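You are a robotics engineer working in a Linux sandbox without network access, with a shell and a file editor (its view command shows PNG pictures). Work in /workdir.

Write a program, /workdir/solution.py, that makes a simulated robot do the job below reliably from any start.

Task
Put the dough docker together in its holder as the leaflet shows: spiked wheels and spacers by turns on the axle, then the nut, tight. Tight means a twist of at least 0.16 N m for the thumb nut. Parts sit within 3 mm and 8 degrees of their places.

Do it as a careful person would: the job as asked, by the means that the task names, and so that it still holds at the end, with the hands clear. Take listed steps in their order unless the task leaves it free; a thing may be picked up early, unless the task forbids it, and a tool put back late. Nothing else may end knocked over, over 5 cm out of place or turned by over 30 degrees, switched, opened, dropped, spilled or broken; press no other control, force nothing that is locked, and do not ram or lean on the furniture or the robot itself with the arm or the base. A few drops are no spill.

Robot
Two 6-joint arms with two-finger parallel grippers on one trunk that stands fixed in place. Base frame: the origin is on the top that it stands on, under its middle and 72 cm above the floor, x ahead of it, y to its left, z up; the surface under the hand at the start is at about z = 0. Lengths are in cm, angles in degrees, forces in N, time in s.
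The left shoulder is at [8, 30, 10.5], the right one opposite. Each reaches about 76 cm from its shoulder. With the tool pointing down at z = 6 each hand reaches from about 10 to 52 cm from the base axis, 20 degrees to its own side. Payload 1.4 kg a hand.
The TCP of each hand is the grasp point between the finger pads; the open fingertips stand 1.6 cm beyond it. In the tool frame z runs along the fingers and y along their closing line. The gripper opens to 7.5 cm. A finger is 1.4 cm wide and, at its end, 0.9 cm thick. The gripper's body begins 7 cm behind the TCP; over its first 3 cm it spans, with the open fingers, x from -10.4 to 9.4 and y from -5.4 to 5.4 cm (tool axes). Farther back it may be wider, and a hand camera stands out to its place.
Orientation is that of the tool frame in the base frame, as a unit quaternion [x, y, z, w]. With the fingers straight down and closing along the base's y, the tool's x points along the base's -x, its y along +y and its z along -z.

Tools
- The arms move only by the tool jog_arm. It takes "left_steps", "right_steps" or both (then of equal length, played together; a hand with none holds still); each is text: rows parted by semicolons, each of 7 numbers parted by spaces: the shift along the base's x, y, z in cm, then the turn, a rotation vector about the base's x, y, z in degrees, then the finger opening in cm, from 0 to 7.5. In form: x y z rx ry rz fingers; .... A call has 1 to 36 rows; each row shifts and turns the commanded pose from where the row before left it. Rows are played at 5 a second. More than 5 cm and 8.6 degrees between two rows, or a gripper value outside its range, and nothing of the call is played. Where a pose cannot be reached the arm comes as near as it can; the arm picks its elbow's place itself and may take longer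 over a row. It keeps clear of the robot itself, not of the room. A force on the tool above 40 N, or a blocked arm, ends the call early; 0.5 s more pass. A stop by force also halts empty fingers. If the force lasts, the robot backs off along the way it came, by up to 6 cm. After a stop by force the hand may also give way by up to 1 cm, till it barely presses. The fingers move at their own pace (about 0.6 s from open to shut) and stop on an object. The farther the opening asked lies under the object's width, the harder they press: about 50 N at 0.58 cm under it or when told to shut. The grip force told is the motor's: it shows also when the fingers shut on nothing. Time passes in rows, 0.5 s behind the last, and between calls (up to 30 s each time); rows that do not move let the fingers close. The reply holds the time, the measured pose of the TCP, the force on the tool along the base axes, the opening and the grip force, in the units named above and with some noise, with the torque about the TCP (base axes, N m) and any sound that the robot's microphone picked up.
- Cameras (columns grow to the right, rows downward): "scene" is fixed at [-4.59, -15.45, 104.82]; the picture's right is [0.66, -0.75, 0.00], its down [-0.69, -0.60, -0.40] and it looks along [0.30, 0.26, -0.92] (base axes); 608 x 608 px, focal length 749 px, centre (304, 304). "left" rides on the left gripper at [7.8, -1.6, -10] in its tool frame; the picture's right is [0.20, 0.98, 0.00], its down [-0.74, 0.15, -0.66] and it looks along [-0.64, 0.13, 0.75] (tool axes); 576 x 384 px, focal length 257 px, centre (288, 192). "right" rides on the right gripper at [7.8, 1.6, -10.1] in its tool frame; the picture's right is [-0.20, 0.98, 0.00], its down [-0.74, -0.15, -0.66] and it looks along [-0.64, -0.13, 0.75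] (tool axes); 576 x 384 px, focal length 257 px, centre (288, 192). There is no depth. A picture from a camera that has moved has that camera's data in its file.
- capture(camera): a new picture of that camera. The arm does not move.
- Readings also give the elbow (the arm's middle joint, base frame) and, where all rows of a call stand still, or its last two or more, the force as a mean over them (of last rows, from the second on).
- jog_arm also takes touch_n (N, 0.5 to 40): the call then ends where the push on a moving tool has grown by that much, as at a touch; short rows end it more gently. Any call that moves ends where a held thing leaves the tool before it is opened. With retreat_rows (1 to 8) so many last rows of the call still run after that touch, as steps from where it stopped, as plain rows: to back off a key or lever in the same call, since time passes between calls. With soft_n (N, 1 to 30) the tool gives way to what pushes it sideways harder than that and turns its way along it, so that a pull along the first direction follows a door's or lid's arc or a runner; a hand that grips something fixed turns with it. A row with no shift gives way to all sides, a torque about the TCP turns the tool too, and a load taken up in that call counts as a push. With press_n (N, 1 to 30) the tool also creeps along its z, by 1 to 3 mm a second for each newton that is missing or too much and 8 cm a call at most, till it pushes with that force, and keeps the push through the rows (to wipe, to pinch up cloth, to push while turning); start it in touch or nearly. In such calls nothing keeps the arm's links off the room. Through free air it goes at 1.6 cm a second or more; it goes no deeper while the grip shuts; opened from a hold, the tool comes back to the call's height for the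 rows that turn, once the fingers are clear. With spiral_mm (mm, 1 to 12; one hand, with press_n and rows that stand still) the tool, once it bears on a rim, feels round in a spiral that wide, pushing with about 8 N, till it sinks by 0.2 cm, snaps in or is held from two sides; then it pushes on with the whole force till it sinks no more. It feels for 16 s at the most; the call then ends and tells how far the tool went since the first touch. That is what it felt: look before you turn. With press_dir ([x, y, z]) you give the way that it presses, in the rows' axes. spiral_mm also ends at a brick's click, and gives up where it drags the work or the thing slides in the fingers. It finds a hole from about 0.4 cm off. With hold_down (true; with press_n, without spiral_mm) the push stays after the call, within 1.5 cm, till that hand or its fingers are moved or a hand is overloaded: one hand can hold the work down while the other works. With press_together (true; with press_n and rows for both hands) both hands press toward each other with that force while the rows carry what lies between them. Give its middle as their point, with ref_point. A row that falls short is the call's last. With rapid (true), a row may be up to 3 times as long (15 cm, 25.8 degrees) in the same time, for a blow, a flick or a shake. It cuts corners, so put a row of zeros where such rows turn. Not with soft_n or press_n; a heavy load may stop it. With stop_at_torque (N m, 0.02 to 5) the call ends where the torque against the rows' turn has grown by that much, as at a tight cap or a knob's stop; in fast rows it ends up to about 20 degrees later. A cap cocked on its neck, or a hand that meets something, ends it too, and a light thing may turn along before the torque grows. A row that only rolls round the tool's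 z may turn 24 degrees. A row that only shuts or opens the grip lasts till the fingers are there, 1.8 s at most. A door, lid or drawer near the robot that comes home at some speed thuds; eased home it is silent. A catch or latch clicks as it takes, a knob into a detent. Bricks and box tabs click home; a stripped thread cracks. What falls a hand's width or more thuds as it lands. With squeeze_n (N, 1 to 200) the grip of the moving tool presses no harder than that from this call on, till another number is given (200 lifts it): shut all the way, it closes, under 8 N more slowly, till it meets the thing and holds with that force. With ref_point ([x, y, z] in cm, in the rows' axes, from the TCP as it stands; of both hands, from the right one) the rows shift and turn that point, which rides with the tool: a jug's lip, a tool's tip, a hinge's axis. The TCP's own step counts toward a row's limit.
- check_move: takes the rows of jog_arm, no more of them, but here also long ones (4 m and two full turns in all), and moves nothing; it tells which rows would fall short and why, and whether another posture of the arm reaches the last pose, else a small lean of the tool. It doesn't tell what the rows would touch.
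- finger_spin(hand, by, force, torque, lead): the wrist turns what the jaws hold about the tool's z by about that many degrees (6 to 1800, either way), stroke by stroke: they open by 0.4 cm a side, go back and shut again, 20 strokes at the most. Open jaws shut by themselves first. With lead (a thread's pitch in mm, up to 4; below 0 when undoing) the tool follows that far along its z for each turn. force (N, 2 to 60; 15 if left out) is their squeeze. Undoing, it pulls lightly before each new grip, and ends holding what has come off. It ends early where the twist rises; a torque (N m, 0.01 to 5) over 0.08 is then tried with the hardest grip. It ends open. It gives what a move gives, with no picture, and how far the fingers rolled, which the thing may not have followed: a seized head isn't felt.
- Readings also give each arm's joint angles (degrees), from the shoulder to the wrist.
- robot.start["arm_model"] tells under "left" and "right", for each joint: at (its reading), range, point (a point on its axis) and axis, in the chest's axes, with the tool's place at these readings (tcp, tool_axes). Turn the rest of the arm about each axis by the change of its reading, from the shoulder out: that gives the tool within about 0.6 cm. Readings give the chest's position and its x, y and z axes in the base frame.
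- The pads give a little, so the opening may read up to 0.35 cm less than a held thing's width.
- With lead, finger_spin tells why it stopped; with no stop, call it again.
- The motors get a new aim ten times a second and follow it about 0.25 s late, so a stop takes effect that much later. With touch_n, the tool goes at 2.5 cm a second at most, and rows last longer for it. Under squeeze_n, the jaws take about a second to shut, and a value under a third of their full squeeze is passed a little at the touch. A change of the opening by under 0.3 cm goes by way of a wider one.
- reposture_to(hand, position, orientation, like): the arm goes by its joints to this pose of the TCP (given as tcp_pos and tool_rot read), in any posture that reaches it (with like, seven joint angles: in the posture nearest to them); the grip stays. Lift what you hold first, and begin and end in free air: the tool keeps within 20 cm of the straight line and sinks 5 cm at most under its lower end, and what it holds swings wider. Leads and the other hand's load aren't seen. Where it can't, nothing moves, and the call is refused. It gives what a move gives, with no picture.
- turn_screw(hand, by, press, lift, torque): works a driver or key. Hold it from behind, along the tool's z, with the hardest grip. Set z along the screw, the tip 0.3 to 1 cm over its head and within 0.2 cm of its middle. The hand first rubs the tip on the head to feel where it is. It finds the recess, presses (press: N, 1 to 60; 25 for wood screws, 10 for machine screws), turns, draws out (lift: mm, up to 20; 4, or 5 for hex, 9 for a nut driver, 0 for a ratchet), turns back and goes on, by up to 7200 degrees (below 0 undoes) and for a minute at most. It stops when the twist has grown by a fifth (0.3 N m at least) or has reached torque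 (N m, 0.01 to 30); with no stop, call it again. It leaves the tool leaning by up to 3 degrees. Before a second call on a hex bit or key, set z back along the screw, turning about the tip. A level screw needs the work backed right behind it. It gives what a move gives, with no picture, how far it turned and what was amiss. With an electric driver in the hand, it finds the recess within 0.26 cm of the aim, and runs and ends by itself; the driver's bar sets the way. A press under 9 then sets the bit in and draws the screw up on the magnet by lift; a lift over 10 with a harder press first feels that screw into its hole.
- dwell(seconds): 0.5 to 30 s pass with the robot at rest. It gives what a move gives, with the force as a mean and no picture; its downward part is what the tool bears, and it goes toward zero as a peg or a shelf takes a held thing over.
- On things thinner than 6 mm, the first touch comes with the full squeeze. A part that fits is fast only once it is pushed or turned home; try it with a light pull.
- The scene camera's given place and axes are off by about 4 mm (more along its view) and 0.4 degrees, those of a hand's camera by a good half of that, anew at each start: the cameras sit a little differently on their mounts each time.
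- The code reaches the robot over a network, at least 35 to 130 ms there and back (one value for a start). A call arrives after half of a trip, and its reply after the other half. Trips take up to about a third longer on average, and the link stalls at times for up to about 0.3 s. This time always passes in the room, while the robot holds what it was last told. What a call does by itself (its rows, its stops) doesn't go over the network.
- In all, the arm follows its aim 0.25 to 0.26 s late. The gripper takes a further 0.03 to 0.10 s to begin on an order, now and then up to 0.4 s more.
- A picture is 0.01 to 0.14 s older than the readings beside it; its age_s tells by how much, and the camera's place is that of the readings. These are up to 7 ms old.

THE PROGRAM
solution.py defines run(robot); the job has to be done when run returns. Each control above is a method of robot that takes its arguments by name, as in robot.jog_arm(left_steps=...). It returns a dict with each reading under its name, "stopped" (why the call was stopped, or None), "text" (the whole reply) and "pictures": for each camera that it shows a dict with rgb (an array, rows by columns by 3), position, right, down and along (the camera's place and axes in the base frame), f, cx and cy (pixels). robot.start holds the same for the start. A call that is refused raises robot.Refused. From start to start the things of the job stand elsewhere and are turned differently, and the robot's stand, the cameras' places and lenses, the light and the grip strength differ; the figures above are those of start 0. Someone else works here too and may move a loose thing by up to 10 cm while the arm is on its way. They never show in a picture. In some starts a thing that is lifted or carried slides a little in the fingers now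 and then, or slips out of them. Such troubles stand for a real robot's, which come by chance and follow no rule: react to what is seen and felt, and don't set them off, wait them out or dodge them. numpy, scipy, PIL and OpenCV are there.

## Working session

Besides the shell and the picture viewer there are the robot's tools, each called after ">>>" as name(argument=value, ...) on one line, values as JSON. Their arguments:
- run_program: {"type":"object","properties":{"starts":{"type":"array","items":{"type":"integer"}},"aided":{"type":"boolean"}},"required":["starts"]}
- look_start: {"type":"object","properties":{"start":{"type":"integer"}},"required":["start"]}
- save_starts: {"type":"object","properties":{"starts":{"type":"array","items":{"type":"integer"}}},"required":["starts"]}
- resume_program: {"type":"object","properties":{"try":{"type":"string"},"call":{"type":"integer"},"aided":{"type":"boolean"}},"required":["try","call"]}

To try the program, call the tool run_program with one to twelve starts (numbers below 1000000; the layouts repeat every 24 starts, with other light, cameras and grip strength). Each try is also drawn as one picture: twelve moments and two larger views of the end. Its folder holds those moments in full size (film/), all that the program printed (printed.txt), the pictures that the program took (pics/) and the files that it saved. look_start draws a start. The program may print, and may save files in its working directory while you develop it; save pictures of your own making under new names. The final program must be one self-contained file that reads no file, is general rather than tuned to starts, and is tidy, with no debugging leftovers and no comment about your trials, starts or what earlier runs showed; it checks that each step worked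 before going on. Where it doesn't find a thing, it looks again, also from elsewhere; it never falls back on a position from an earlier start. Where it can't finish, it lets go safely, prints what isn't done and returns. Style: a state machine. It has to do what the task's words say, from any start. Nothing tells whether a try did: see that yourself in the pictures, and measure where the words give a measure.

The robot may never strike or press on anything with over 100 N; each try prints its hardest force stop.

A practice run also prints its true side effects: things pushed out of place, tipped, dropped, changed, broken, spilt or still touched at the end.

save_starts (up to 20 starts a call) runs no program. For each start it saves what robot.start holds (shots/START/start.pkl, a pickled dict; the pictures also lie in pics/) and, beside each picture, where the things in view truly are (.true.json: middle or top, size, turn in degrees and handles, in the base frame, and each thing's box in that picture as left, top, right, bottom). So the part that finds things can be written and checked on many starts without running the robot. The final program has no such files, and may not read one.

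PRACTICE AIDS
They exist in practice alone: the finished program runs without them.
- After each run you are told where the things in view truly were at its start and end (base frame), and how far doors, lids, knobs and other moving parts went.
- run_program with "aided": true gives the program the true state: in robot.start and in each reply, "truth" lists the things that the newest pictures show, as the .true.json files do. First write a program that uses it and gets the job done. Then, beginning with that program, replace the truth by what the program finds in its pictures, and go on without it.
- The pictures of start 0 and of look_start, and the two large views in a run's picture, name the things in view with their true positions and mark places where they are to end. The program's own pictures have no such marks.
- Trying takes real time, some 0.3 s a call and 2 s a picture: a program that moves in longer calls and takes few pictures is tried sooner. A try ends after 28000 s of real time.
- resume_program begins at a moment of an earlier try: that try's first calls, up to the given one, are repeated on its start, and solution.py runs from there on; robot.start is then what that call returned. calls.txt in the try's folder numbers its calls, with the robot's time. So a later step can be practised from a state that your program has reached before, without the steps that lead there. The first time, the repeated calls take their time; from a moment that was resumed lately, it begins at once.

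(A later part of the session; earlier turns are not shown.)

View /workdir/v/g0.png

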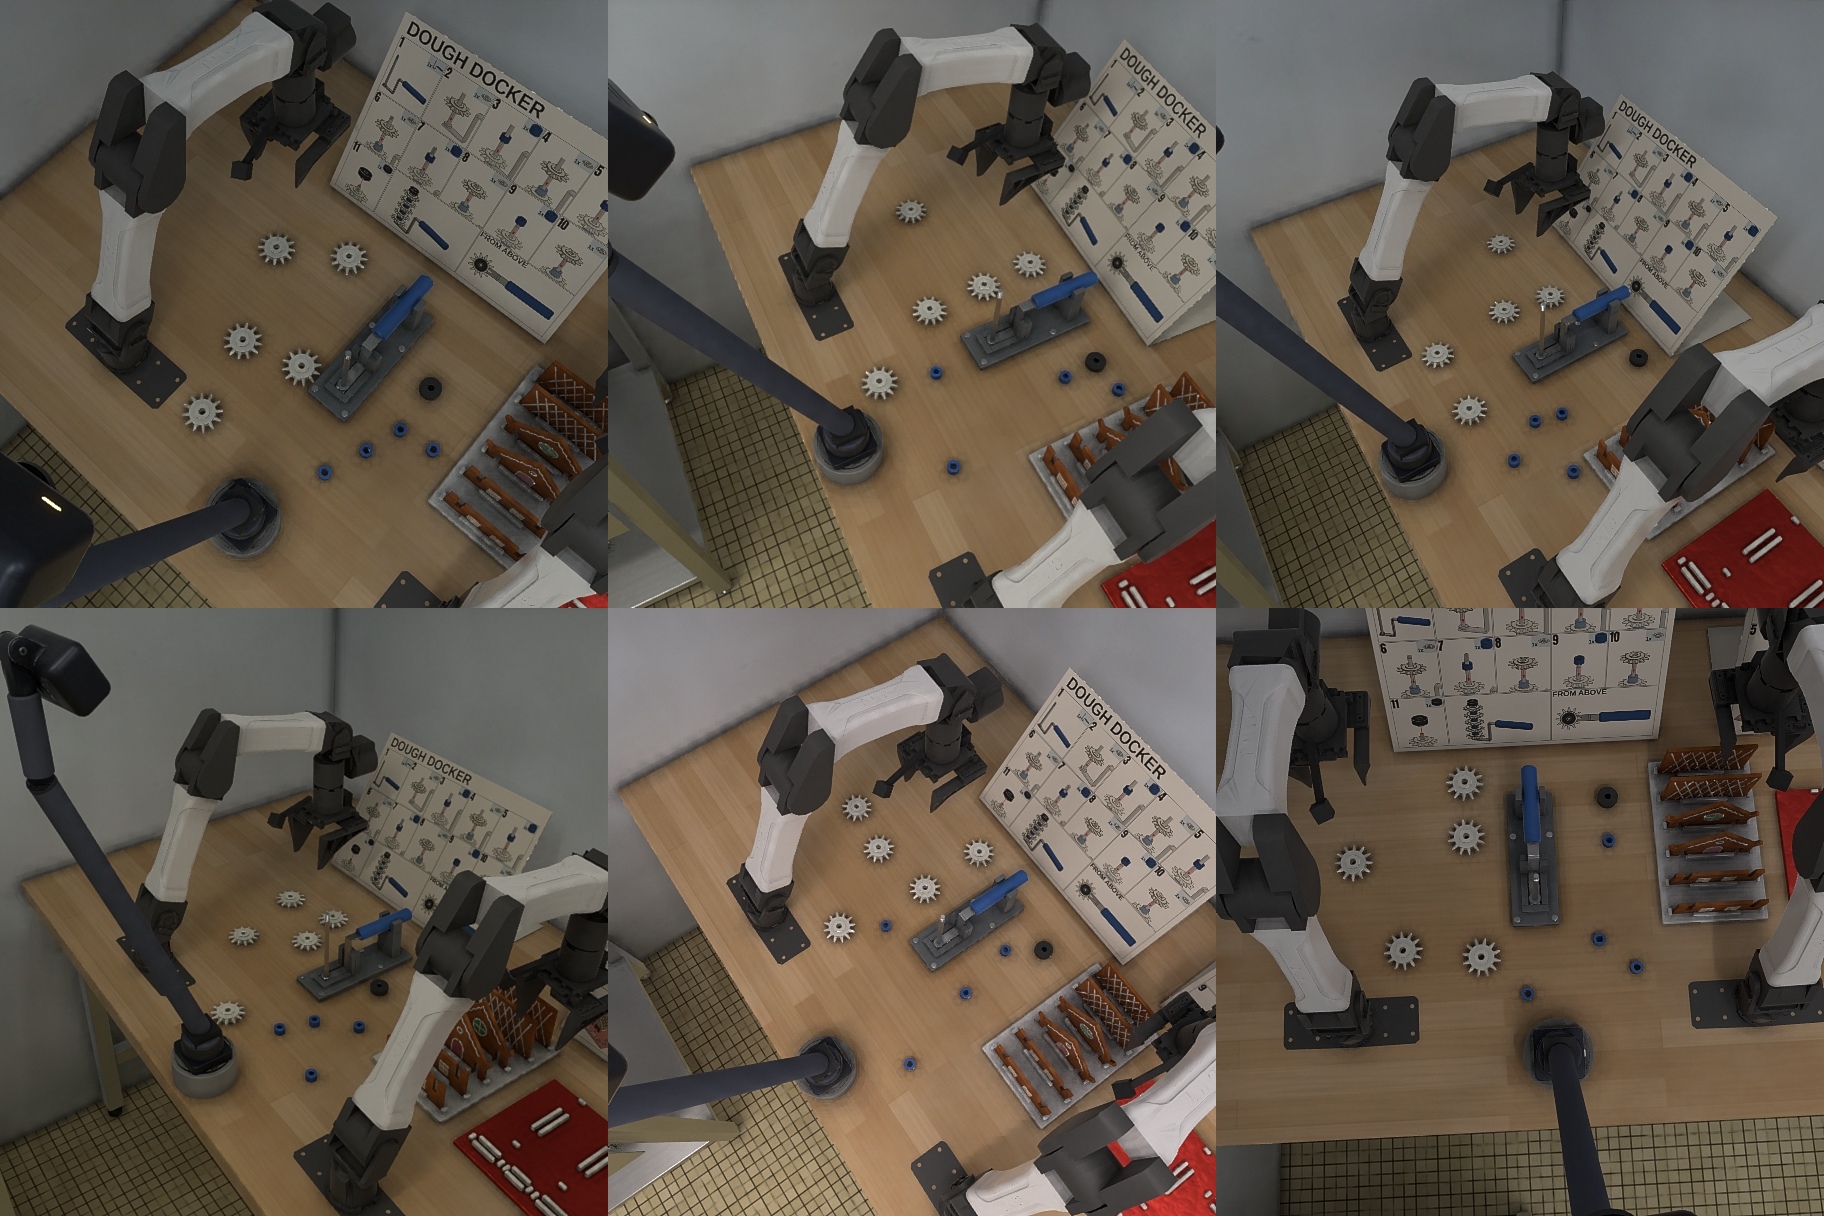

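View /workdir/v/leaf.png

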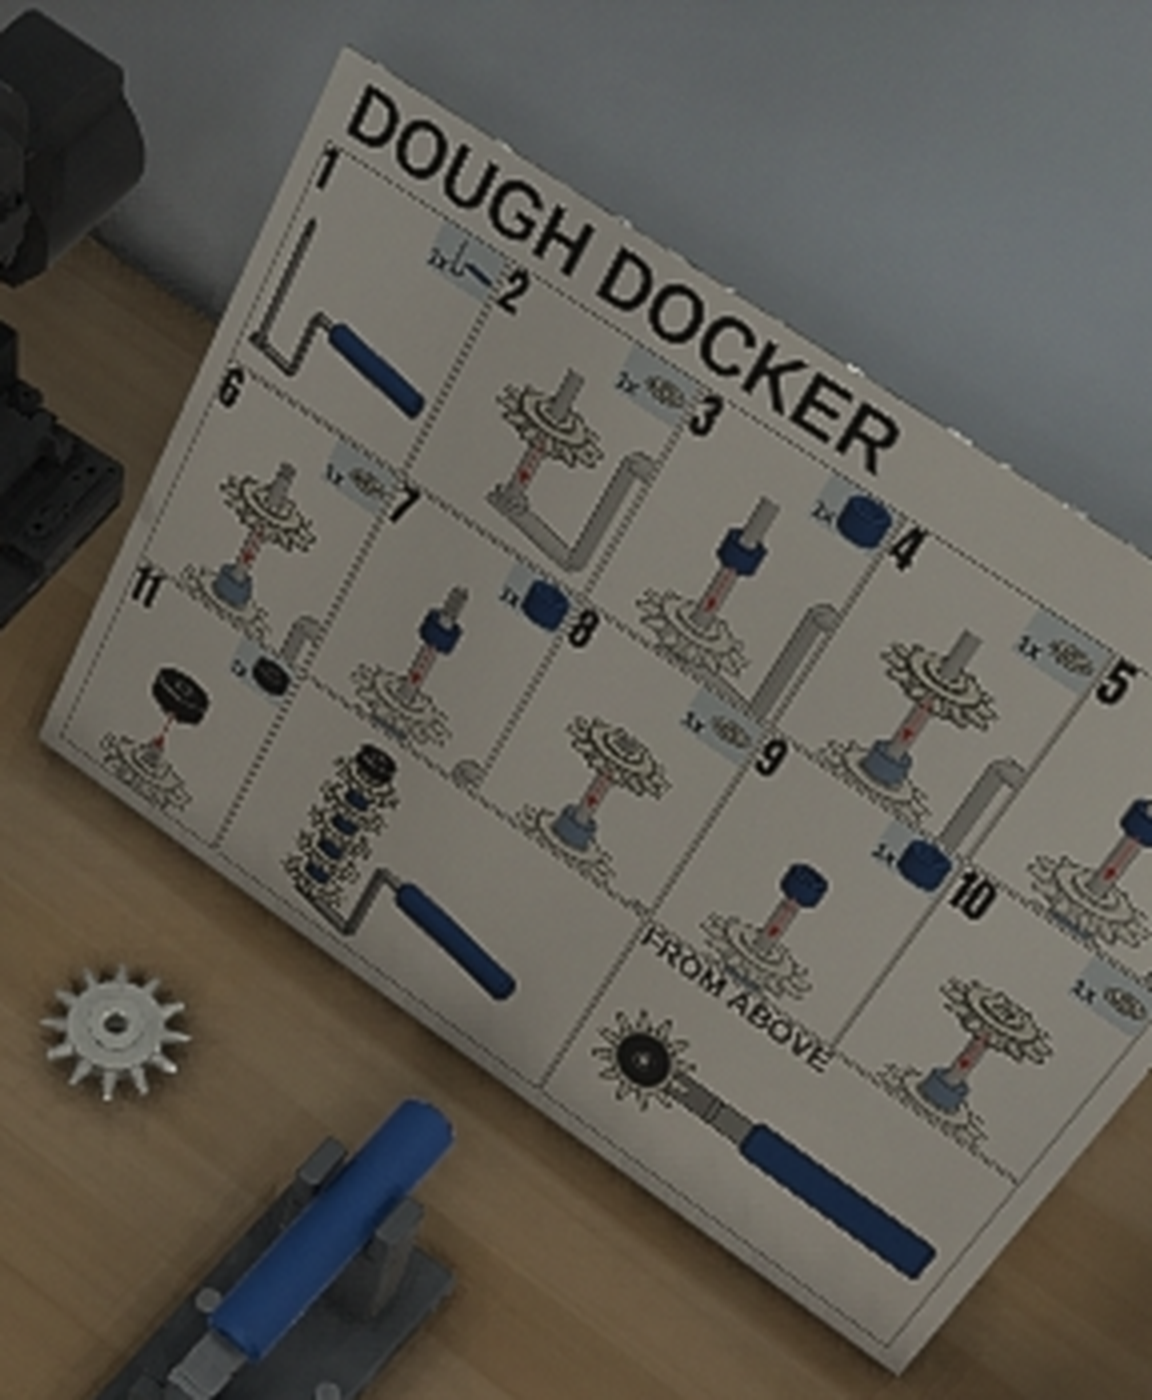

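View /workdir/v/hold.png

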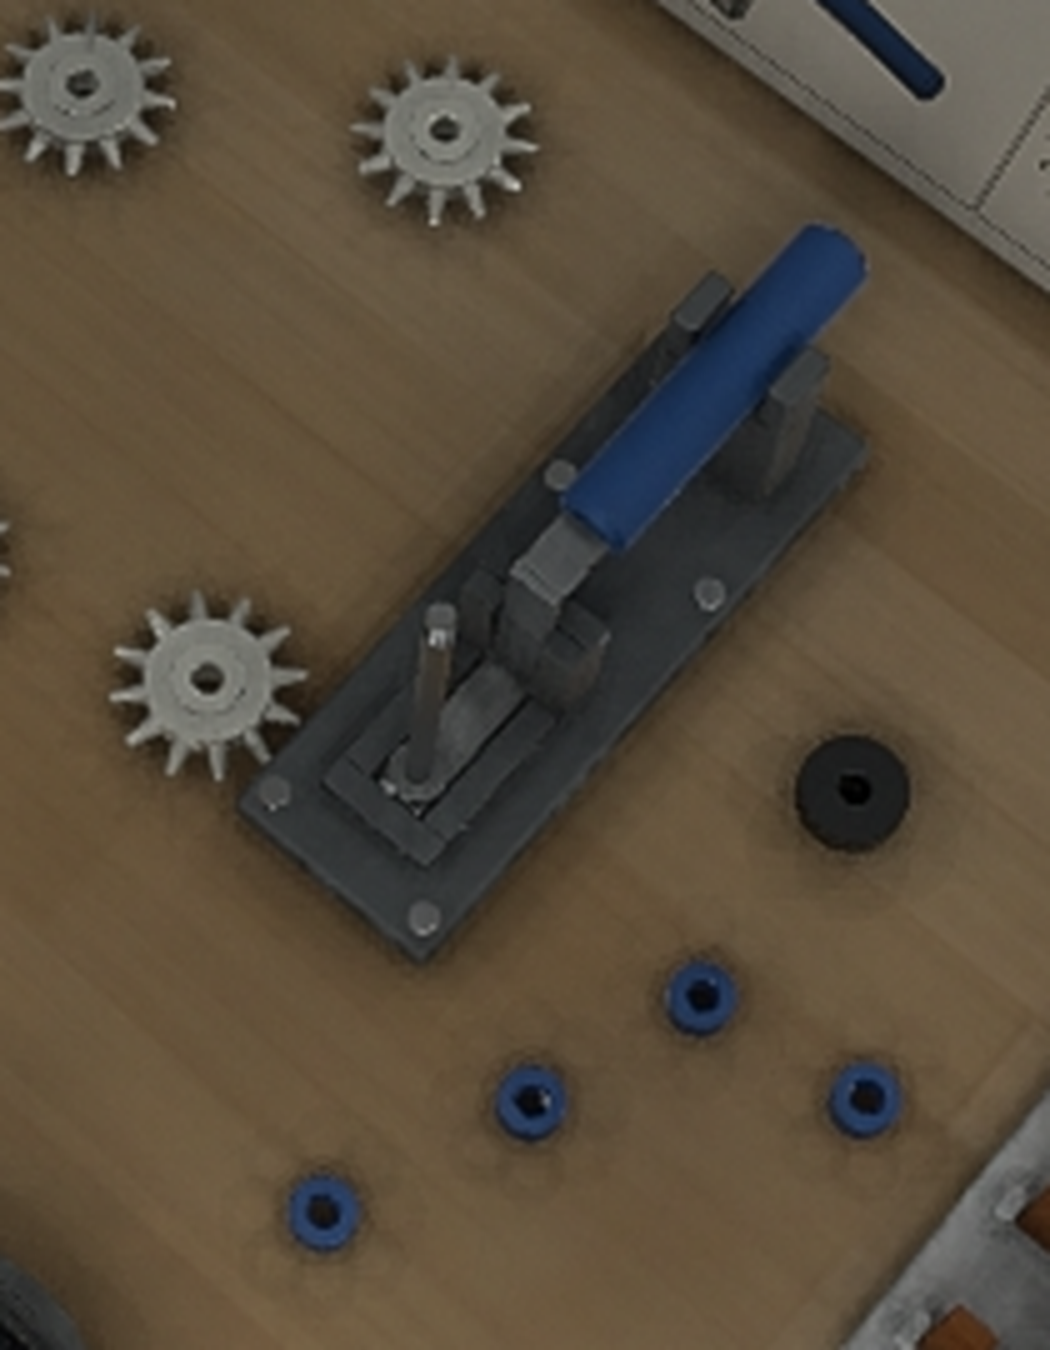

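View /workdir/v/g1.png

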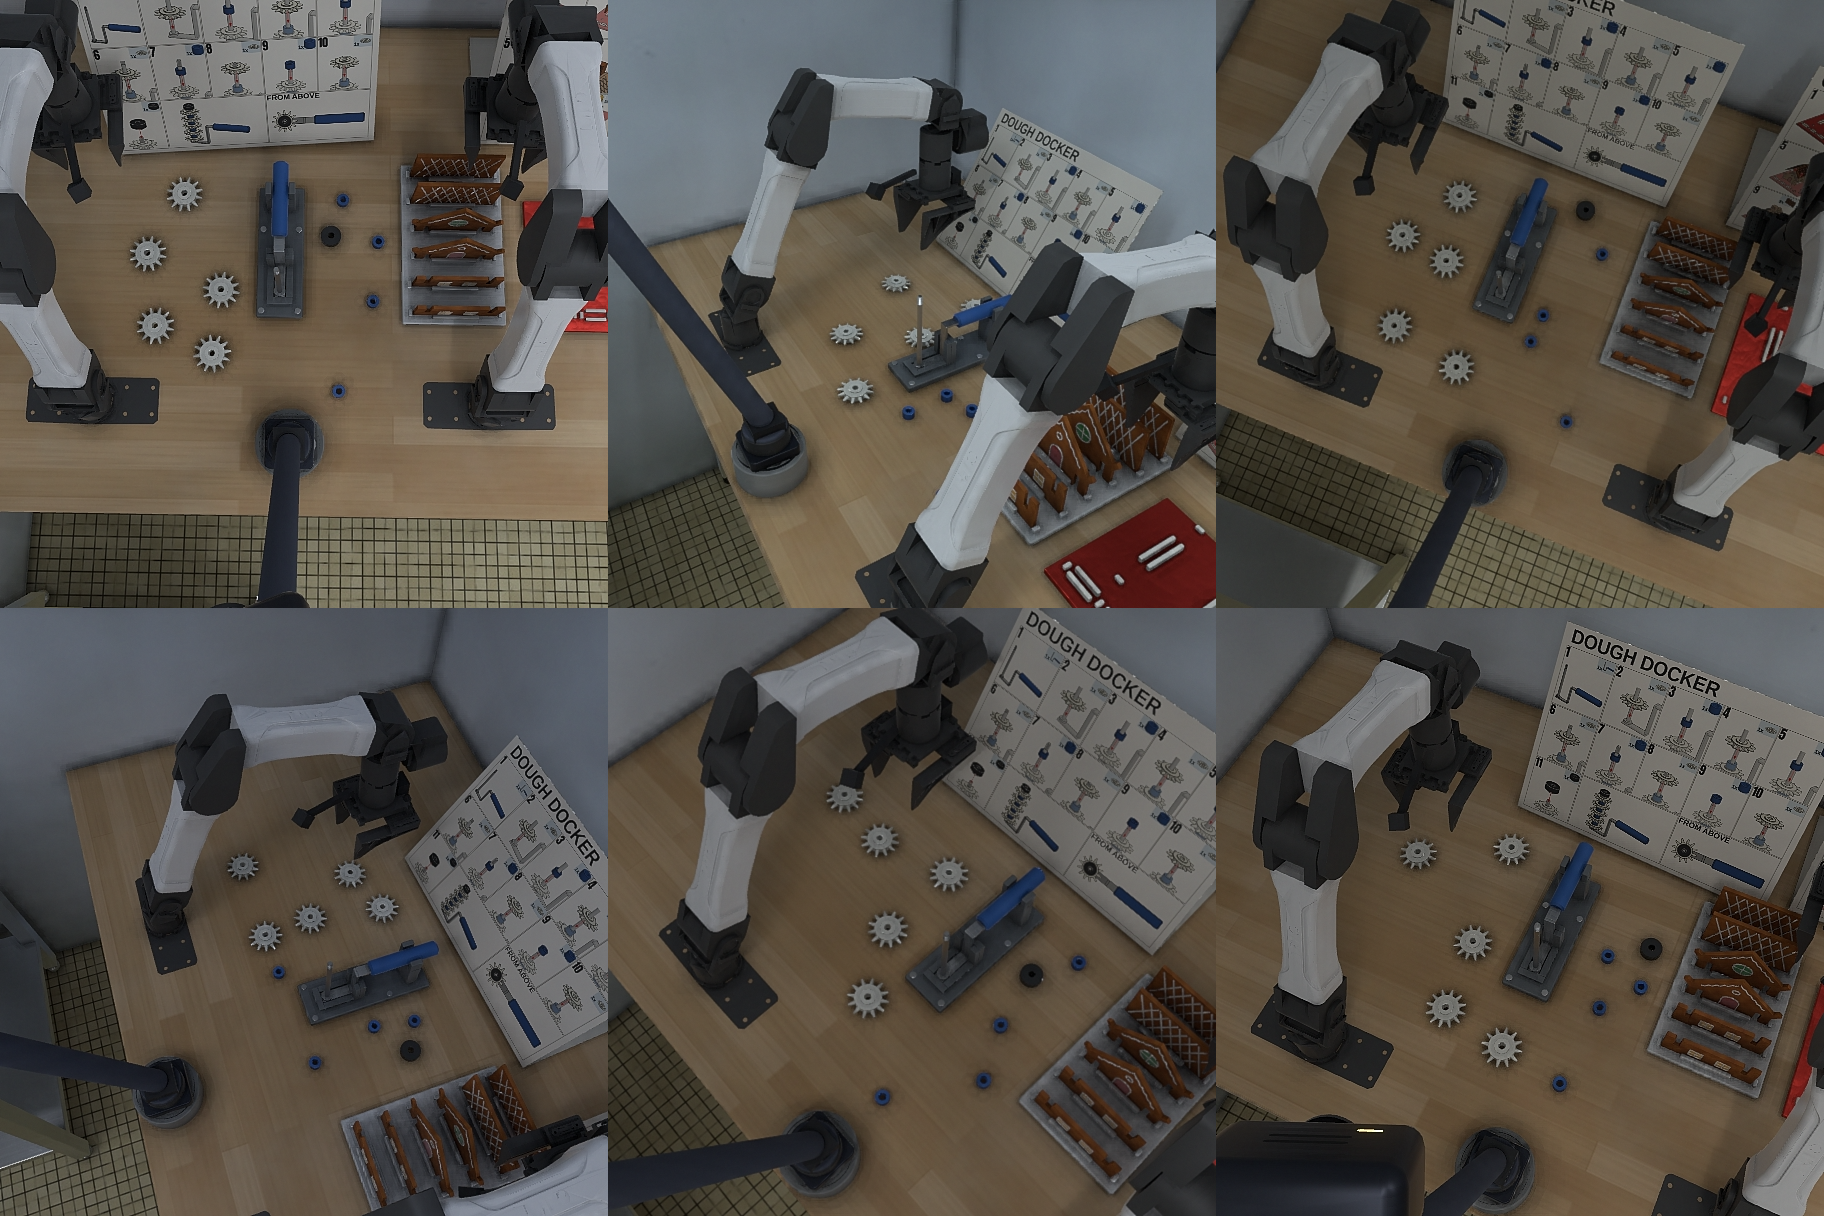

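View /workdir/v/g2.png

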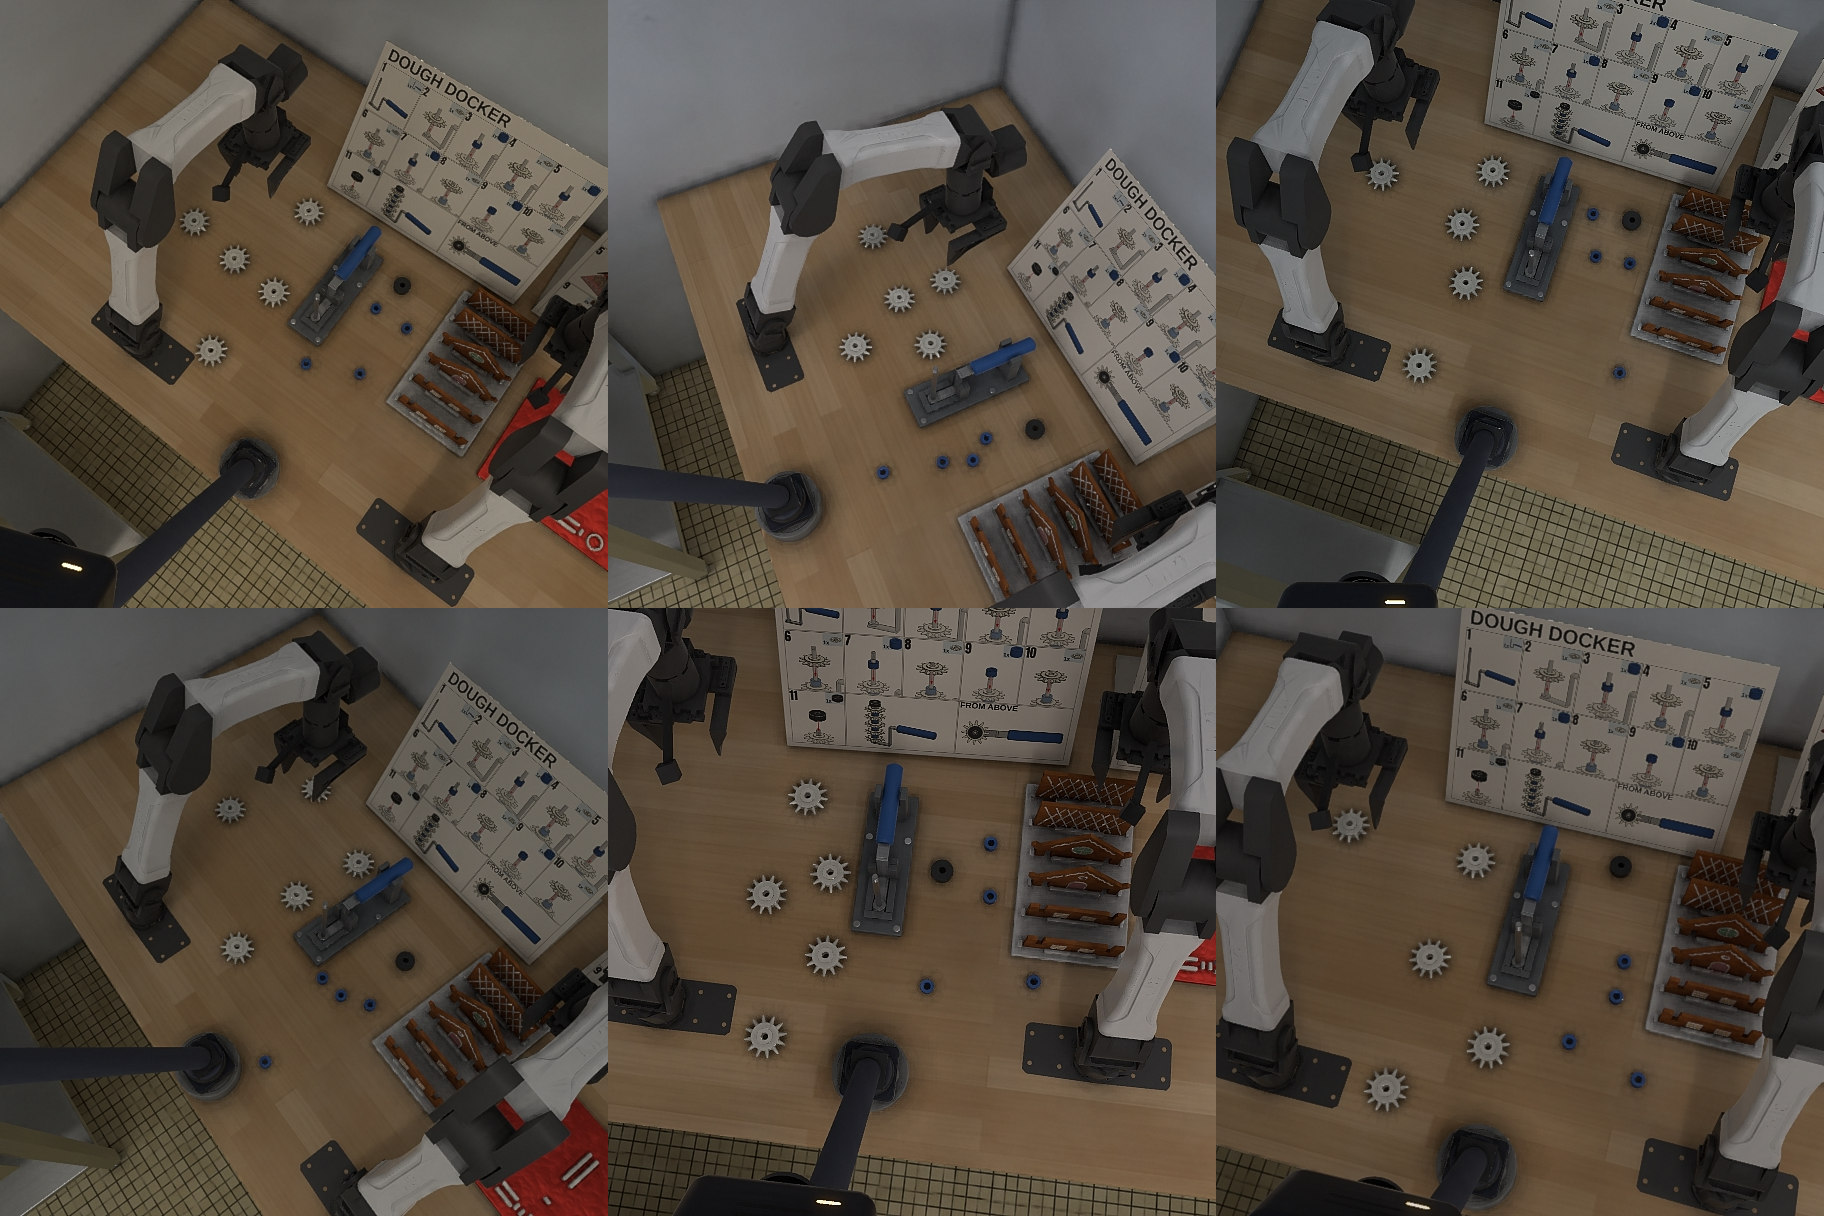

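View /workdir/v/g3.png

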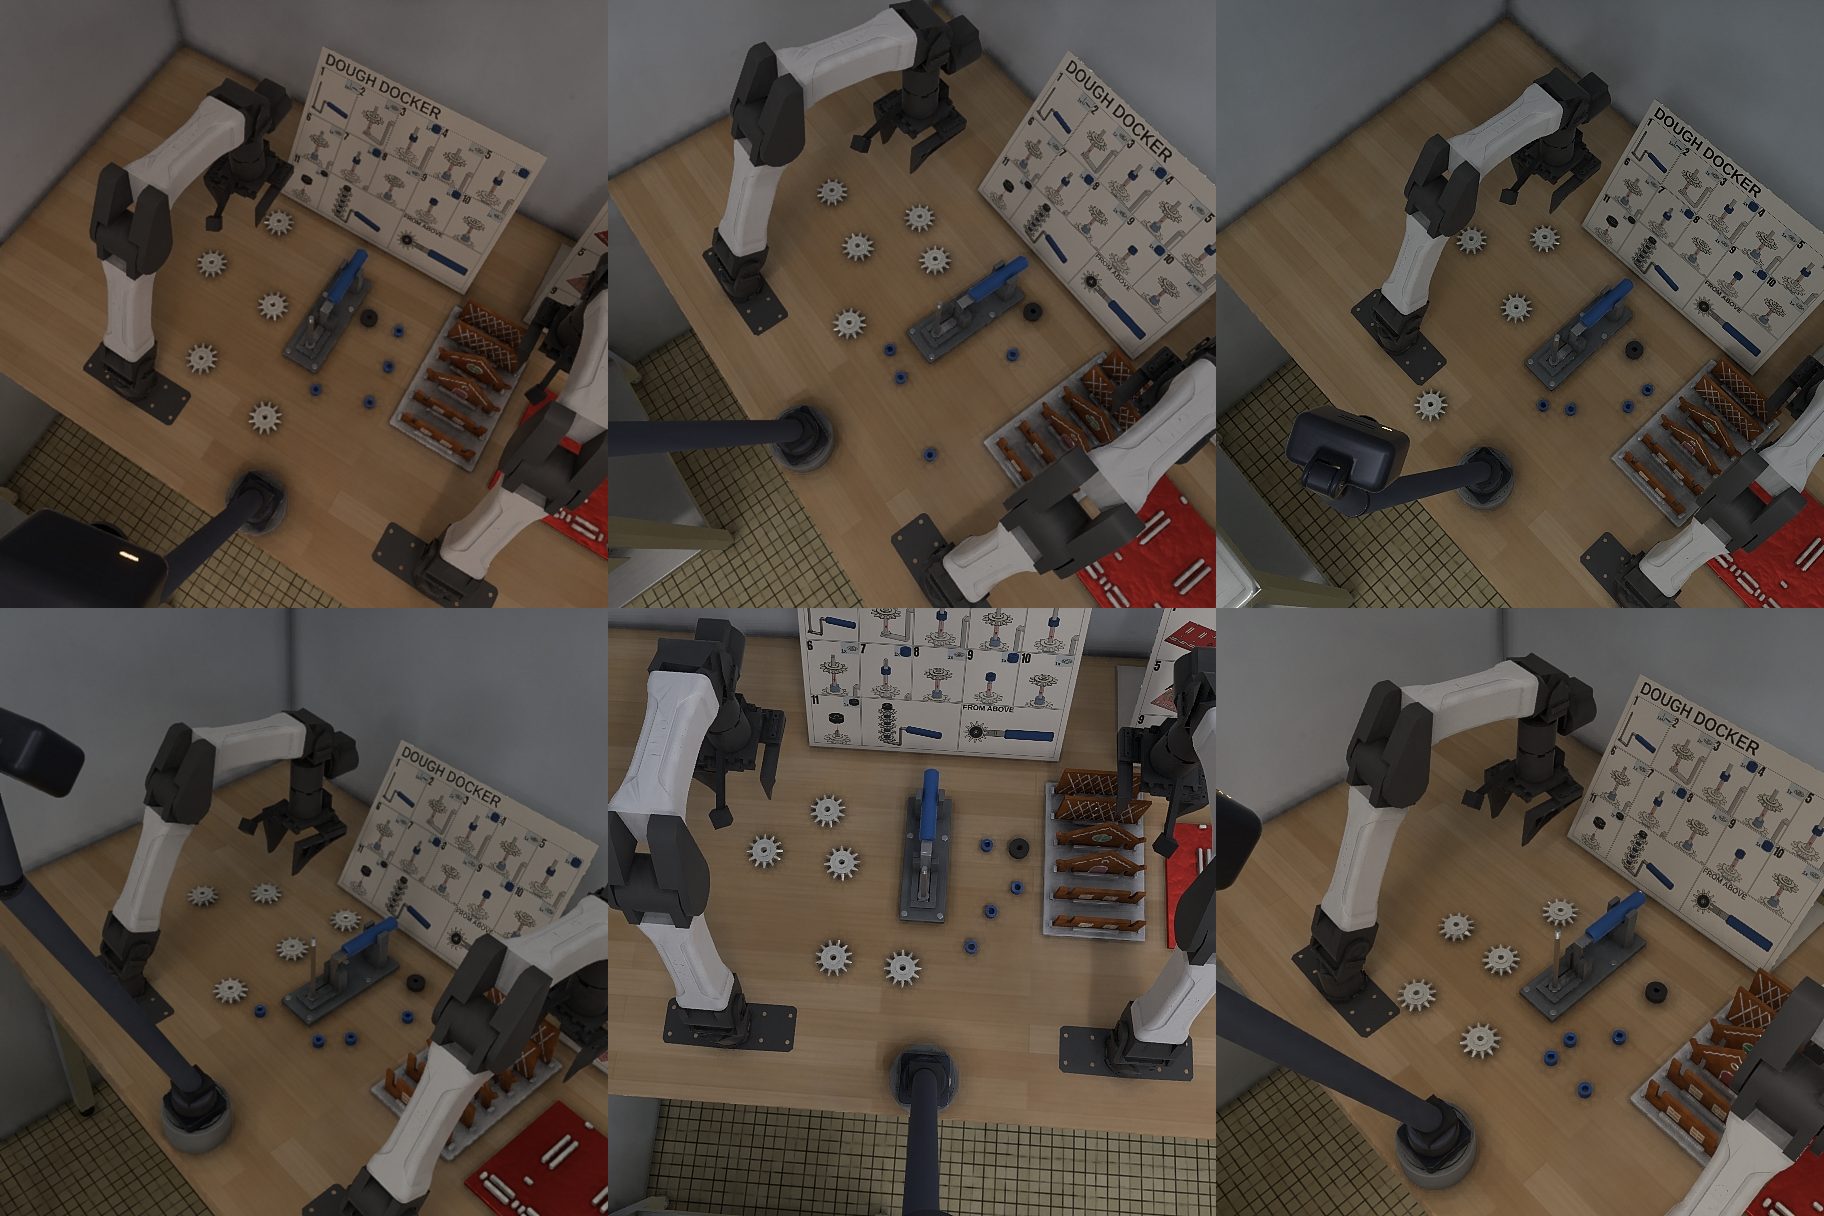

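```bash
cd /workdir; python3 -c "
import pickle, json, numpy as np
for s in range(24):
    d=pickle.load(open(f'shots/{s}/start.pkl','rb'))
    th={}
    for c in ['scene','left','right']:
        for t in json.load(open(f'shots/{s}/pics/000_{c}.true.json'))['things']:
            th[(t['name'],tuple(t['centre'][:2]))]=t
    p=d['pictures']['scene']
    print(s,p['position'],p['f'],p['rgb'].shape, d['pictures']['left']['f'],d['pictures']['right']['f'],d['left_tcp_pos'],d['right_tcp_pos'])
    for n in ['spiked wheel','spacer','thumb nut','large panel holder']:
        print('   ',n,[k[1] for k in th if k[0]==n], set(tuple(t['size']) for k,t in th.items() if k[0]==n))
    print('   ',set(k[0] for k in th)-{'spiked wheel','spacer','thumb nut','large panel holder','roof panel','window gable','door gable','gingerbread wall'})
" | cut -c1-220
```

```text
0 [ -4.59 -15.45 104.82] 749.4 (608, 608, 3) 257.3 257.3 [39.69, 29.44, 11.57] [39.79, -29.5, 12.09]
    spiked wheel [(6.8, 14.6), (18.6, 17.7), (21.3, 8.5), (33.3, 24.3), (39.6, 14.8)] {(5.8, 5.8, 1.4)}
    spacer [(18.0, -6.4), (11.9, -4.0), (23.5, -8.1), (24.3, -13.3)] {(1.9, 1.9, 1.2)}
    thumb nut [(31.0, -7.7)] {(3.2, 3.2, 1.7)}
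    large panel holder [(31.3, -25.0)] {(16.0, 26.0, 1.9)}
    set()
1 [ -7.99 -38.68  95.39] 670.8 (608, 608, 3) 257.3 257.3 [39.76, 29.44, 11.58] [39.78, -29.5, 12.12]
    spiked wheel [(8.6, 8.4), (28.8, 38.7), (32.5, 17.5), (21.8, 17.1), (42.1, 18.2)] {(5.8, 5.8, 1.4)}
    spacer [(17.4, 6.1), (12.6, -8.9), (35.3, -3.6), (41.6, -9.0)] {(1.9, 1.9, 1.2)}
    thumb nut [(41.0, -3.5)] {(3.2, 3.2, 1.7)}
    large panel holder [(36.3, -20.0)] {(16.0, 26.0, 1.9)}
    set()
2 [-11.06 -47.52  89.94] 629.4 (608, 608, 3) 257.3 257.3 [39.84, 29.41, 11.61] [39.83, -29.46, 12.12]
    spiked wheel [(12.2, 4.5), (13.0, 17.5), (28.4, 20.0), (37.6, 36.4), (37.9, 18.6)] {(5.8, 5.8, 1.4)}
    spacer [(13.6, -7.2), (20.3, -13.7), (20.2, -3.0), (24.7, -4.2)] {(1.9, 1.9, 1.2)}
    thumb nut [(42.5, -2.2)] {(3.2, 3.2, 1.7)}
    large panel holder [(36.3, -20.0)] {(16.0, 26.0, 1.9)}
    set()
3 [-38.7  -83.36  95.34] 835.2 (608, 608, 3) 257.3 257.3 [39.66, 29.52, 11.55] [39.93, -29.48, 12.04]
    spiked wheel [(9.6, 9.6), (22.9, 26.5), (31.9, 18.4), (36.9, 31.7), (40.0, 21.4)] {(5.8, 5.8, 1.4)}
    spacer [(14.7, 1.5), (13.1, -9.9), (25.8, -5.5), (20.5, -0.2)] {(1.9, 1.9, 1.2)}
    thumb nut [(34.3, 0.0)] {(3.2, 3.2, 1.7)}
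    large panel holder [(36.3, -20.0)] {(16.0, 26.0, 1.9)}
    set()
4 [  4.85 -16.12 105.47] 610.7 (608, 608, 3) 257.3 257.3 [39.72, 29.43, 11.59] [39.86, -29.44, 12.09]
    spiked wheel [(15.2, 19.9), (31.3, 38.6), (32.3, 17.1), (29.9, 28.9), (45.0, 17.3)] {(5.8, 5.8, 1.4)}
    spacer [(22.2, 15.3), (11.7, -7.3), (37.2, -0.8), (26.7, -3.0)] {(1.9, 1.9, 1.2)}
    thumb nut [(42.7, -4.8)] {(3.2, 3.2, 1.7)}
    large panel holder [(36.3, -20.0)] {(16.0, 26.0, 1.9)}
    set()
5 [  0.38   4.71 103.97] 690.5 (608, 608, 3) 257.3 257.3 [39.51, 29.44, 11.61] [39.84, -29.54, 12.1]
    spiked wheel [(14.6, 10.4), (16.2, 22.1), (33.4, 12.0), (30.3, 29.5), (42.3, 11.9)] {(5.8, 5.8, 1.4)}
    spacer [(8.9, 3.8), (12.0, -12.5), (31.7, -9.9), (16.4, -7.3)] {(1.9, 1.9, 1.2)}
    thumb nut [(38.6, -10.1)] {(3.2, 3.2, 1.7)}
    large panel holder [(31.3, -25.0)] {(16.0, 26.0, 1.9)}
    set()
6 [  0.48  -1.97 104.33] 682.8 (608, 608, 3) 257.3 257.3 [39.73, 29.4, 11.57] [39.88, -29.48, 12.06]
    spiked wheel [(13.3, 12.1), (17.4, 21.0), (23.2, 11.1), (28.9, 22.9), (38.8, 17.6)] {(5.8, 5.8, 1.4)}
    spacer [(31.3, -13.3), (7.8, -7.2), (38.2, -7.7), (21.8, -12.5)] {(1.9, 1.9, 1.2)}
    thumb nut [(32.0, -5.8)] {(3.2, 3.2, 1.7)}
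    large panel holder [(31.3, -25.0)] {(16.0, 26.0, 1.9)}
    set()
7 [-15.   -63.66  73.89] 677.3 (608, 608, 3) 257.3 257.3 [39.79, 29.51, 11.58] [39.78, -29.52, 12.17]
    spiked wheel [(16.8, 7.7), (21.7, 21.3), (32.6, 13.9), (36.9, 30.6), (45.7, 16.2)] {(5.8, 5.8, 1.4)}
    spacer [(30.2, -5.1), (28.6, -0.4), (21.6, -0.7)] {(1.9, 1.9, 1.2)}
    thumb nut [] set()
    large panel holder [(36.3, -20.0)] {(16.0, 26.0, 1.9)}
    {'iced cake board'}
8 [  7.63  -3.71 107.82] 656.1 (608, 608, 3) 257.3 257.3 [39.67, 29.5, 11.53] [39.94, -29.52, 12.03]
    spiked wheel [(14.1, 9.2), (16.6, 21.2), (29.8, 17.5), (31.2, 26.1), (41.2, 19.8)] {(5.8, 5.8, 1.4)}
    spacer [(22.4, -0.5), (12.4, -10.5), (40.5, -6.3), (27.2, -0.8)] {(1.9, 1.9, 1.2)}
    thumb nut [(46.6, -1.0)] {(3.2, 3.2, 1.7)}
    large panel holder [(36.3, -20.0)] {(16.0, 26.0, 1.9)}
    set()
9 [ 12.86 -25.64 100.17] 635.7 (608, 608, 3) 257.3 257.3 [39.61, 29.43, 11.56] [39.92, -29.44, 12.08]
    spiked wheel [(21.8, 21.0), (22.0, 35.8), (30.3, 21.8), (40.1, 28.1), (43.0, 19.6)] {(5.8, 5.8, 1.4)}
    spacer [(21.9, 13.8), (22.6, -2.5), (33.6, -0.1), (40.1, -1.3)] {(1.9, 1.9, 1.2)}
    thumb nut [(37.5, -5.7)] {(3.2, 3.2, 1.7)}
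    large panel holder [(36.3, -20.0)] {(16.0, 26.0, 1.9)}
    set()
10 [ -1.89 -19.27 104.1 ] 790.3 (608, 608, 3) 257.3 257.3 [39.85, 29.45, 11.63] [39.85, -29.48, 12.08]
    spiked wheel [(18.3, 11.7), (37.5, 39.0), (27.2, 17.6), (36.3, 29.4), (39.8, 18.0)] {(5.8, 5.8, 1.4)}
    spacer [(10.6, 0.2), (21.8, -7.2), (28.8, -3.4), (43.3, -4.5)] {(1.9, 1.9, 1.2)}
    thumb nut [(37.0, -1.4)] {(3.2, 3.2, 1.7)}
    large panel holder [(36.3, -20.0)] {(16.0, 26.0, 1.9)}
    set()
11 [-11.86  -8.67 101.87] 751.6 (608, 608, 3) 257.3 257.3 [39.51, 29.46, 11.56] [39.93, -29.48, 12.08]
    spiked wheel [(15.3, 6.4), (17.1, 16.0), (28.0, 17.1), (38.3, 31.9), (45.2, 18.9)] {(5.8, 5.8, 1.4)}
    spacer [(14.0, -2.9), (26.3, -3.8), (34.3, -1.9), (31.7, -8.0)] {(1.9, 1.9, 1.2)}
    thumb nut [(37.9, -7.3)] {(3.2, 3.2, 1.7)}
    large panel holder [(36.3, -20.0)] {(16.0, 26.0, 1.9)}
    set()
12 [  4.46  -7.4  106.38] 592.5 (608, 608, 3) 257.3 257.3 [39.33, 29.43, 11.17] [40.04, -29.49, 11.96]
    spiked wheel [(11.8, 18.4), (29.4, 37.0), (27.4, 16.1), (28.1, 26.0), (44.4, 20.7)] {(5.8, 5.8, 1.4)}
    spacer [(24.6, -5.5), (20.2, 3.3), (36.5, -7.5), (36.2, -0.8)] {(1.9, 1.9, 1.2)}
    thumb nut [(42.6, -2.2)] {(3.2, 3.2, 1.7)}
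    large panel holder [(36.3, -20.0)] {(16.0, 26.0, 1.9)}
    set()
13 [ 10.4  -24.32 103.57] 629.1 (608, 608, 3) 257.3 257.3 [39.33, 29.41, 11.6] [39.86, -29.48, 12.06]
    spiked wheel [(19.6, 21.7), (31.6, 42.5), (32.1, 16.7), (30.7, 27.5), (40.3, 27.5)] {(5.8, 5.8, 1.4)}
    spacer [(15.4, -0.8), (24.9, -3.3), (29.6, -5.0), (33.2, -2.7)] {(1.9, 1.9, 1.2)}
    thumb nut [(41.3, -4.7)] {(3.2, 3.2, 1.7)}
    large panel holder [(36.3, -20.0)] {(16.0, 26.0, 1.9)}
    set()
14 [  4.9   -3.49 109.76] 660.2 (608, 608, 3) 257.3 257.3 [39.65, 29.46, 11.73] [39.82, -29.45, 12.22]
    spiked wheel [(22.9, 11.7), (7.4, 14.4), (32.4, 15.7), (36.5, 31.8), (43.1, 13.8)] {(5.8, 5.8, 1.4)}
    spacer [(35.0, -13.5), (16.7, -17.2), (34.3, -7.6), (41.2, -4.9)] {(1.9, 1.9, 1.2)}
    thumb nut [(42.1, -11.6)] {(3.2, 3.2, 1.7)}
    large panel holder [(36.3, -25.0)] {(16.0, 26.0, 1.9)}
    set()
15 [  1.04 -23.37 105.07] 650.4 (608, 608, 3) 257.3 257.3 [39.79, 29.49, 11.54] [39.84, -29.46, 12.08]
    spiked wheel [(15.1, 14.4), (29.7, 38.1), (29.1, 16.1), (45.5, 32.0), (41.9, 14.6)] {(5.8, 5.8, 1.4)}
    spacer [(23.5, 1.2), (7.6, -4.4), (24.1, -3.0), (27.0, -7.2)] {(1.9, 1.9, 1.2)}
    thumb nut [(36.5, -4.9)] {(3.2, 3.2, 1.7)}
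    large panel holder [(36.3, -20.0)] {(16.0, 26.0, 1.9)}
    set()
16 [ -3.94  -5.89 106.78] 778.9 (608, 608, 3) 257.3 257.3 [39.4, 29.54, 11.63] [39.89, -29.55, 12.11]
    spiked wheel [(15.0, 8.5), (3.0, 15.0), (27.0, 9.6), (22.8, 18.1), (38.2, 14.6)] {(5.8, 5.8, 1.4)}
    spacer [(12.5, -6.0), (14.9, -20.5), (34.2, -12.7), (26.3, -13.3)] {(1.9, 1.9, 1.2)}
    thumb nut [(29.1, -6.2)] {(3.2, 3.2, 1.7)}
    large panel holder [(31.3, -25.0)] {(16.0, 26.0, 1.9)}
    set()
17 [-11.36  -8.5  110.91] 835.2 (608, 608, 3) 257.3 257.3 [39.96, 29.43, 10.55] [39.39, -29.5, 12.59]
    spiked wheel [(15.5, 2.9), (6.6, 14.4), (25.7, 14.2), (43.1, 32.1), (42.2, 12.2)] {(5.8, 5.8, 1.4)}
    spacer [(19.0, -7.5), (16.3, -17.5), (32.1, -12.3), (26.8, -12.3)] {(1.9, 1.9, 1.2)}
    thumb nut [(46.4, -8.8)] {(3.2, 3.2, 1.7)}
    large panel holder [(36.3, -25.0)] {(16.0, 26.0, 1.9)}
    set()
18 [ -2.5  -10.15 107.74] 615.8 (608, 608, 3) 257.3 257.3 [39.74, 29.52, 11.54] [39.94, -29.46, 12.03]
    spiked wheel [(12.7, 6.7), (15.6, 22.4), (31.1, 17.0), (32.2, 31.8), (46.6, 25.7)] {(5.8, 5.8, 1.4)}
    spacer [(21.6, 1.8), (24.6, -7.4), (39.0, -5.4), (32.1, -7.1)] {(1.9, 1.9, 1.2)}
    thumb nut [(38.3, 0.5)] {(3.2, 3.2, 1.7)}
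    large panel holder [(36.3, -20.0)] {(16.0, 26.0, 1.9)}
    set()
19 [  4.11 -23.67 101.22] 616.9 (608, 608, 3) 257.3 257.3 [39.82, 29.49, 12.62] [39.67, -29.49, 12.73]
    spiked wheel [(17.0, 12.5), (29.1, 36.5), (36.4, 13.5), (26.6, 24.0), (39.3, 22.2)] {(5.8, 5.8, 1.4)}
    spacer [(15.1, -13.7), (18.6, -0.6), (20.0, 4.4), (36.4, -8.5)] {(1.9, 1.9, 1.2)}
    thumb nut [(44.0, -4.6)] {(3.2, 3.2, 1.7)}
    large panel holder [(36.3, -25.0)] {(16.0, 26.0, 1.9)}
    set()
20 [-11.64 -20.94 144.13] 835.2 (608, 608, 3) 257.3 257.3 [39.87, 29.5, 12.01] [39.49, -29.47, 12.57]
    spiked wheel [(1.9, 16.1), (25.3, 19.2), (28.5, 35.0), (38.8, 25.8)] {(5.8, 5.8, 1.4)}
    spacer [(19.2, -1.3), (16.2, 2.6), (31.6, -8.0), (26.9, -7.8)] {(1.9, 1.9, 1.2)}
    thumb nut [(35.1, -1.3)] {(3.2, 3.2, 1.7)}
    large panel holder [(31.3, -20.0)] {(16.0, 26.0, 1.9)}
    {'iced cake board'}
21 [-32.76 -63.44 105.5 ] 834.8 (608, 608, 3) 257.3 257.3 [39.95, 29.54, 11.57] [39.8, -29.49, 12.08]
    spiked wheel [(18.9, 17.8), (29.3, 40.8), (33.3, 18.8), (39.1, 33.7), (45.6, 18.3)] {(5.8, 5.8, 1.4)}
    spacer [(20.0, 10.9), (23.2, 0.0), (37.7, -5.6), (27.5, -2.9)] {(1.9, 1.9, 1.2)}
    thumb nut [(43.9, -1.4)] {(3.2, 3.2, 1.7)}
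    large panel holder [(36.3, -20.0)] {(16.0, 26.0, 1.9)}
    set()
22 [ -0.57   1.06 102.62] 667.4 (608, 608, 3) 257.3 257.3 [39.2, 29.48, 12.63] [39.75, -29.48, 12.55]
    spiked wheel [(16.4, 4.4), (17.3, 15.2), (32.8, 15.4), (33.9, 28.1), (41.6, 18.7)] {(5.8, 5.8, 1.4)}
    spacer [(26.4, -8.8), (20.5, -6.0), (37.4, -7.7), (30.6, -12.8)] {(1.9, 1.9, 1.2)}
    thumb nut [(37.1, -12.8)] {(3.2, 3.2, 1.7)}
    large panel holder [(36.3, -25.0)] {(16.0, 26.0, 1.9)}
    set()
23 [-17.46 -34.71  92.75] 741.0 (608, 608, 3) 257.3 257.3 [39.88, 29.56, 11.57] [39.75, -29.52, 12.1]
    spiked wheel [(14.5, 8.2), (12.6, 20.5), (26.1, 16.7), (25.2, 26.4), (39.5, 17.2)] {(5.8, 5.8, 1.4)}
    spacer [(19.8, -0.6), (19.8, -7.2), (29.2, -4.9), (23.8, -0.4)] {(1.9, 1.9, 1.2)}
    thumb nut [(38.7, -3.7)] {(3.2, 3.2, 1.7)}
    large panel holder [(36.3, -20.0)] {(16.0, 26.0, 1.9)}
    set()
```

```bash
cd /workdir; cat > solution.py <<'EOF'
import numpy as np, pickle, time, os, sys
from scipy.spatial.transform import Rotation as Rot

LOG=[]
def run(robot):
    print(os.getcwd(), sys.version)
    st=robot.start
    print([k for k in st.keys()])
    print(st.get('truth'))
    cmd={h:[np.array(st[h+'_tcp_pos']),Rot.from_quat(st[h+'_tool_rot'])] for h in ('left','right')}
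    def go(h,p,R,g=7.5,**kw):
        d=np.array(p)-cmd[h][0]; w=(R*cmd[h][1].inv()).as_rotvec(degrees=True)
        n=int(max(1,np.ceil(np.linalg.norm(d)/3),np.ceil(np.linalg.norm(w)/7)))
        rows=[' '.join('%.3f'%v for v in [*(d/n),*(w/n),g])]*n
        t=time.time()
        r=robot.jog_arm(**{h+'_steps':'; '.join(rows)},**kw)
        cmd[h]=[np.array(p,float),R]
        print('go',h,p,'->',r[h+'_tcp_pos'],(Rot.from_quat(r[h+'_tool_rot'])*R.inv()).as_rotvec(degrees=True).round(2),r[h+'_wrist_force'],r['stopped'],list(r['pictures']),round(time.time()-t,2))
        LOG.append(r)
        return r
    def cap(c):
        t=time.time()
        r=robot.capture(camera=c); LOG.append(r); print('cap',c,round(time.time()-t,2),list(r.keys())); return r
    D=Rot.from_quat([0,1,0,0])
    yaw=lambda a: Rot.from_euler('z',a,degrees=True)*D
    r=go('left',[38,29,22],D); print(r['text'])
    r=go('left',[26,8,22],yaw(-45)); print(r['text']); r=cap('left'); print(r['text']); print(r.get('truth'))
    go('left',[23,2,20],yaw(-55)); cap('left'); cap('scene')
    go('left',[23,2,18],yaw(-90)); cap('left')
    go('left',[23,2,18],yaw(0)); cap('left')
    go('left',[36,2,18],yaw(0)); cap('left')
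    pickle.dump(LOG,open('log.pkl','wb'))
EOF
```

```text
(no output)
```

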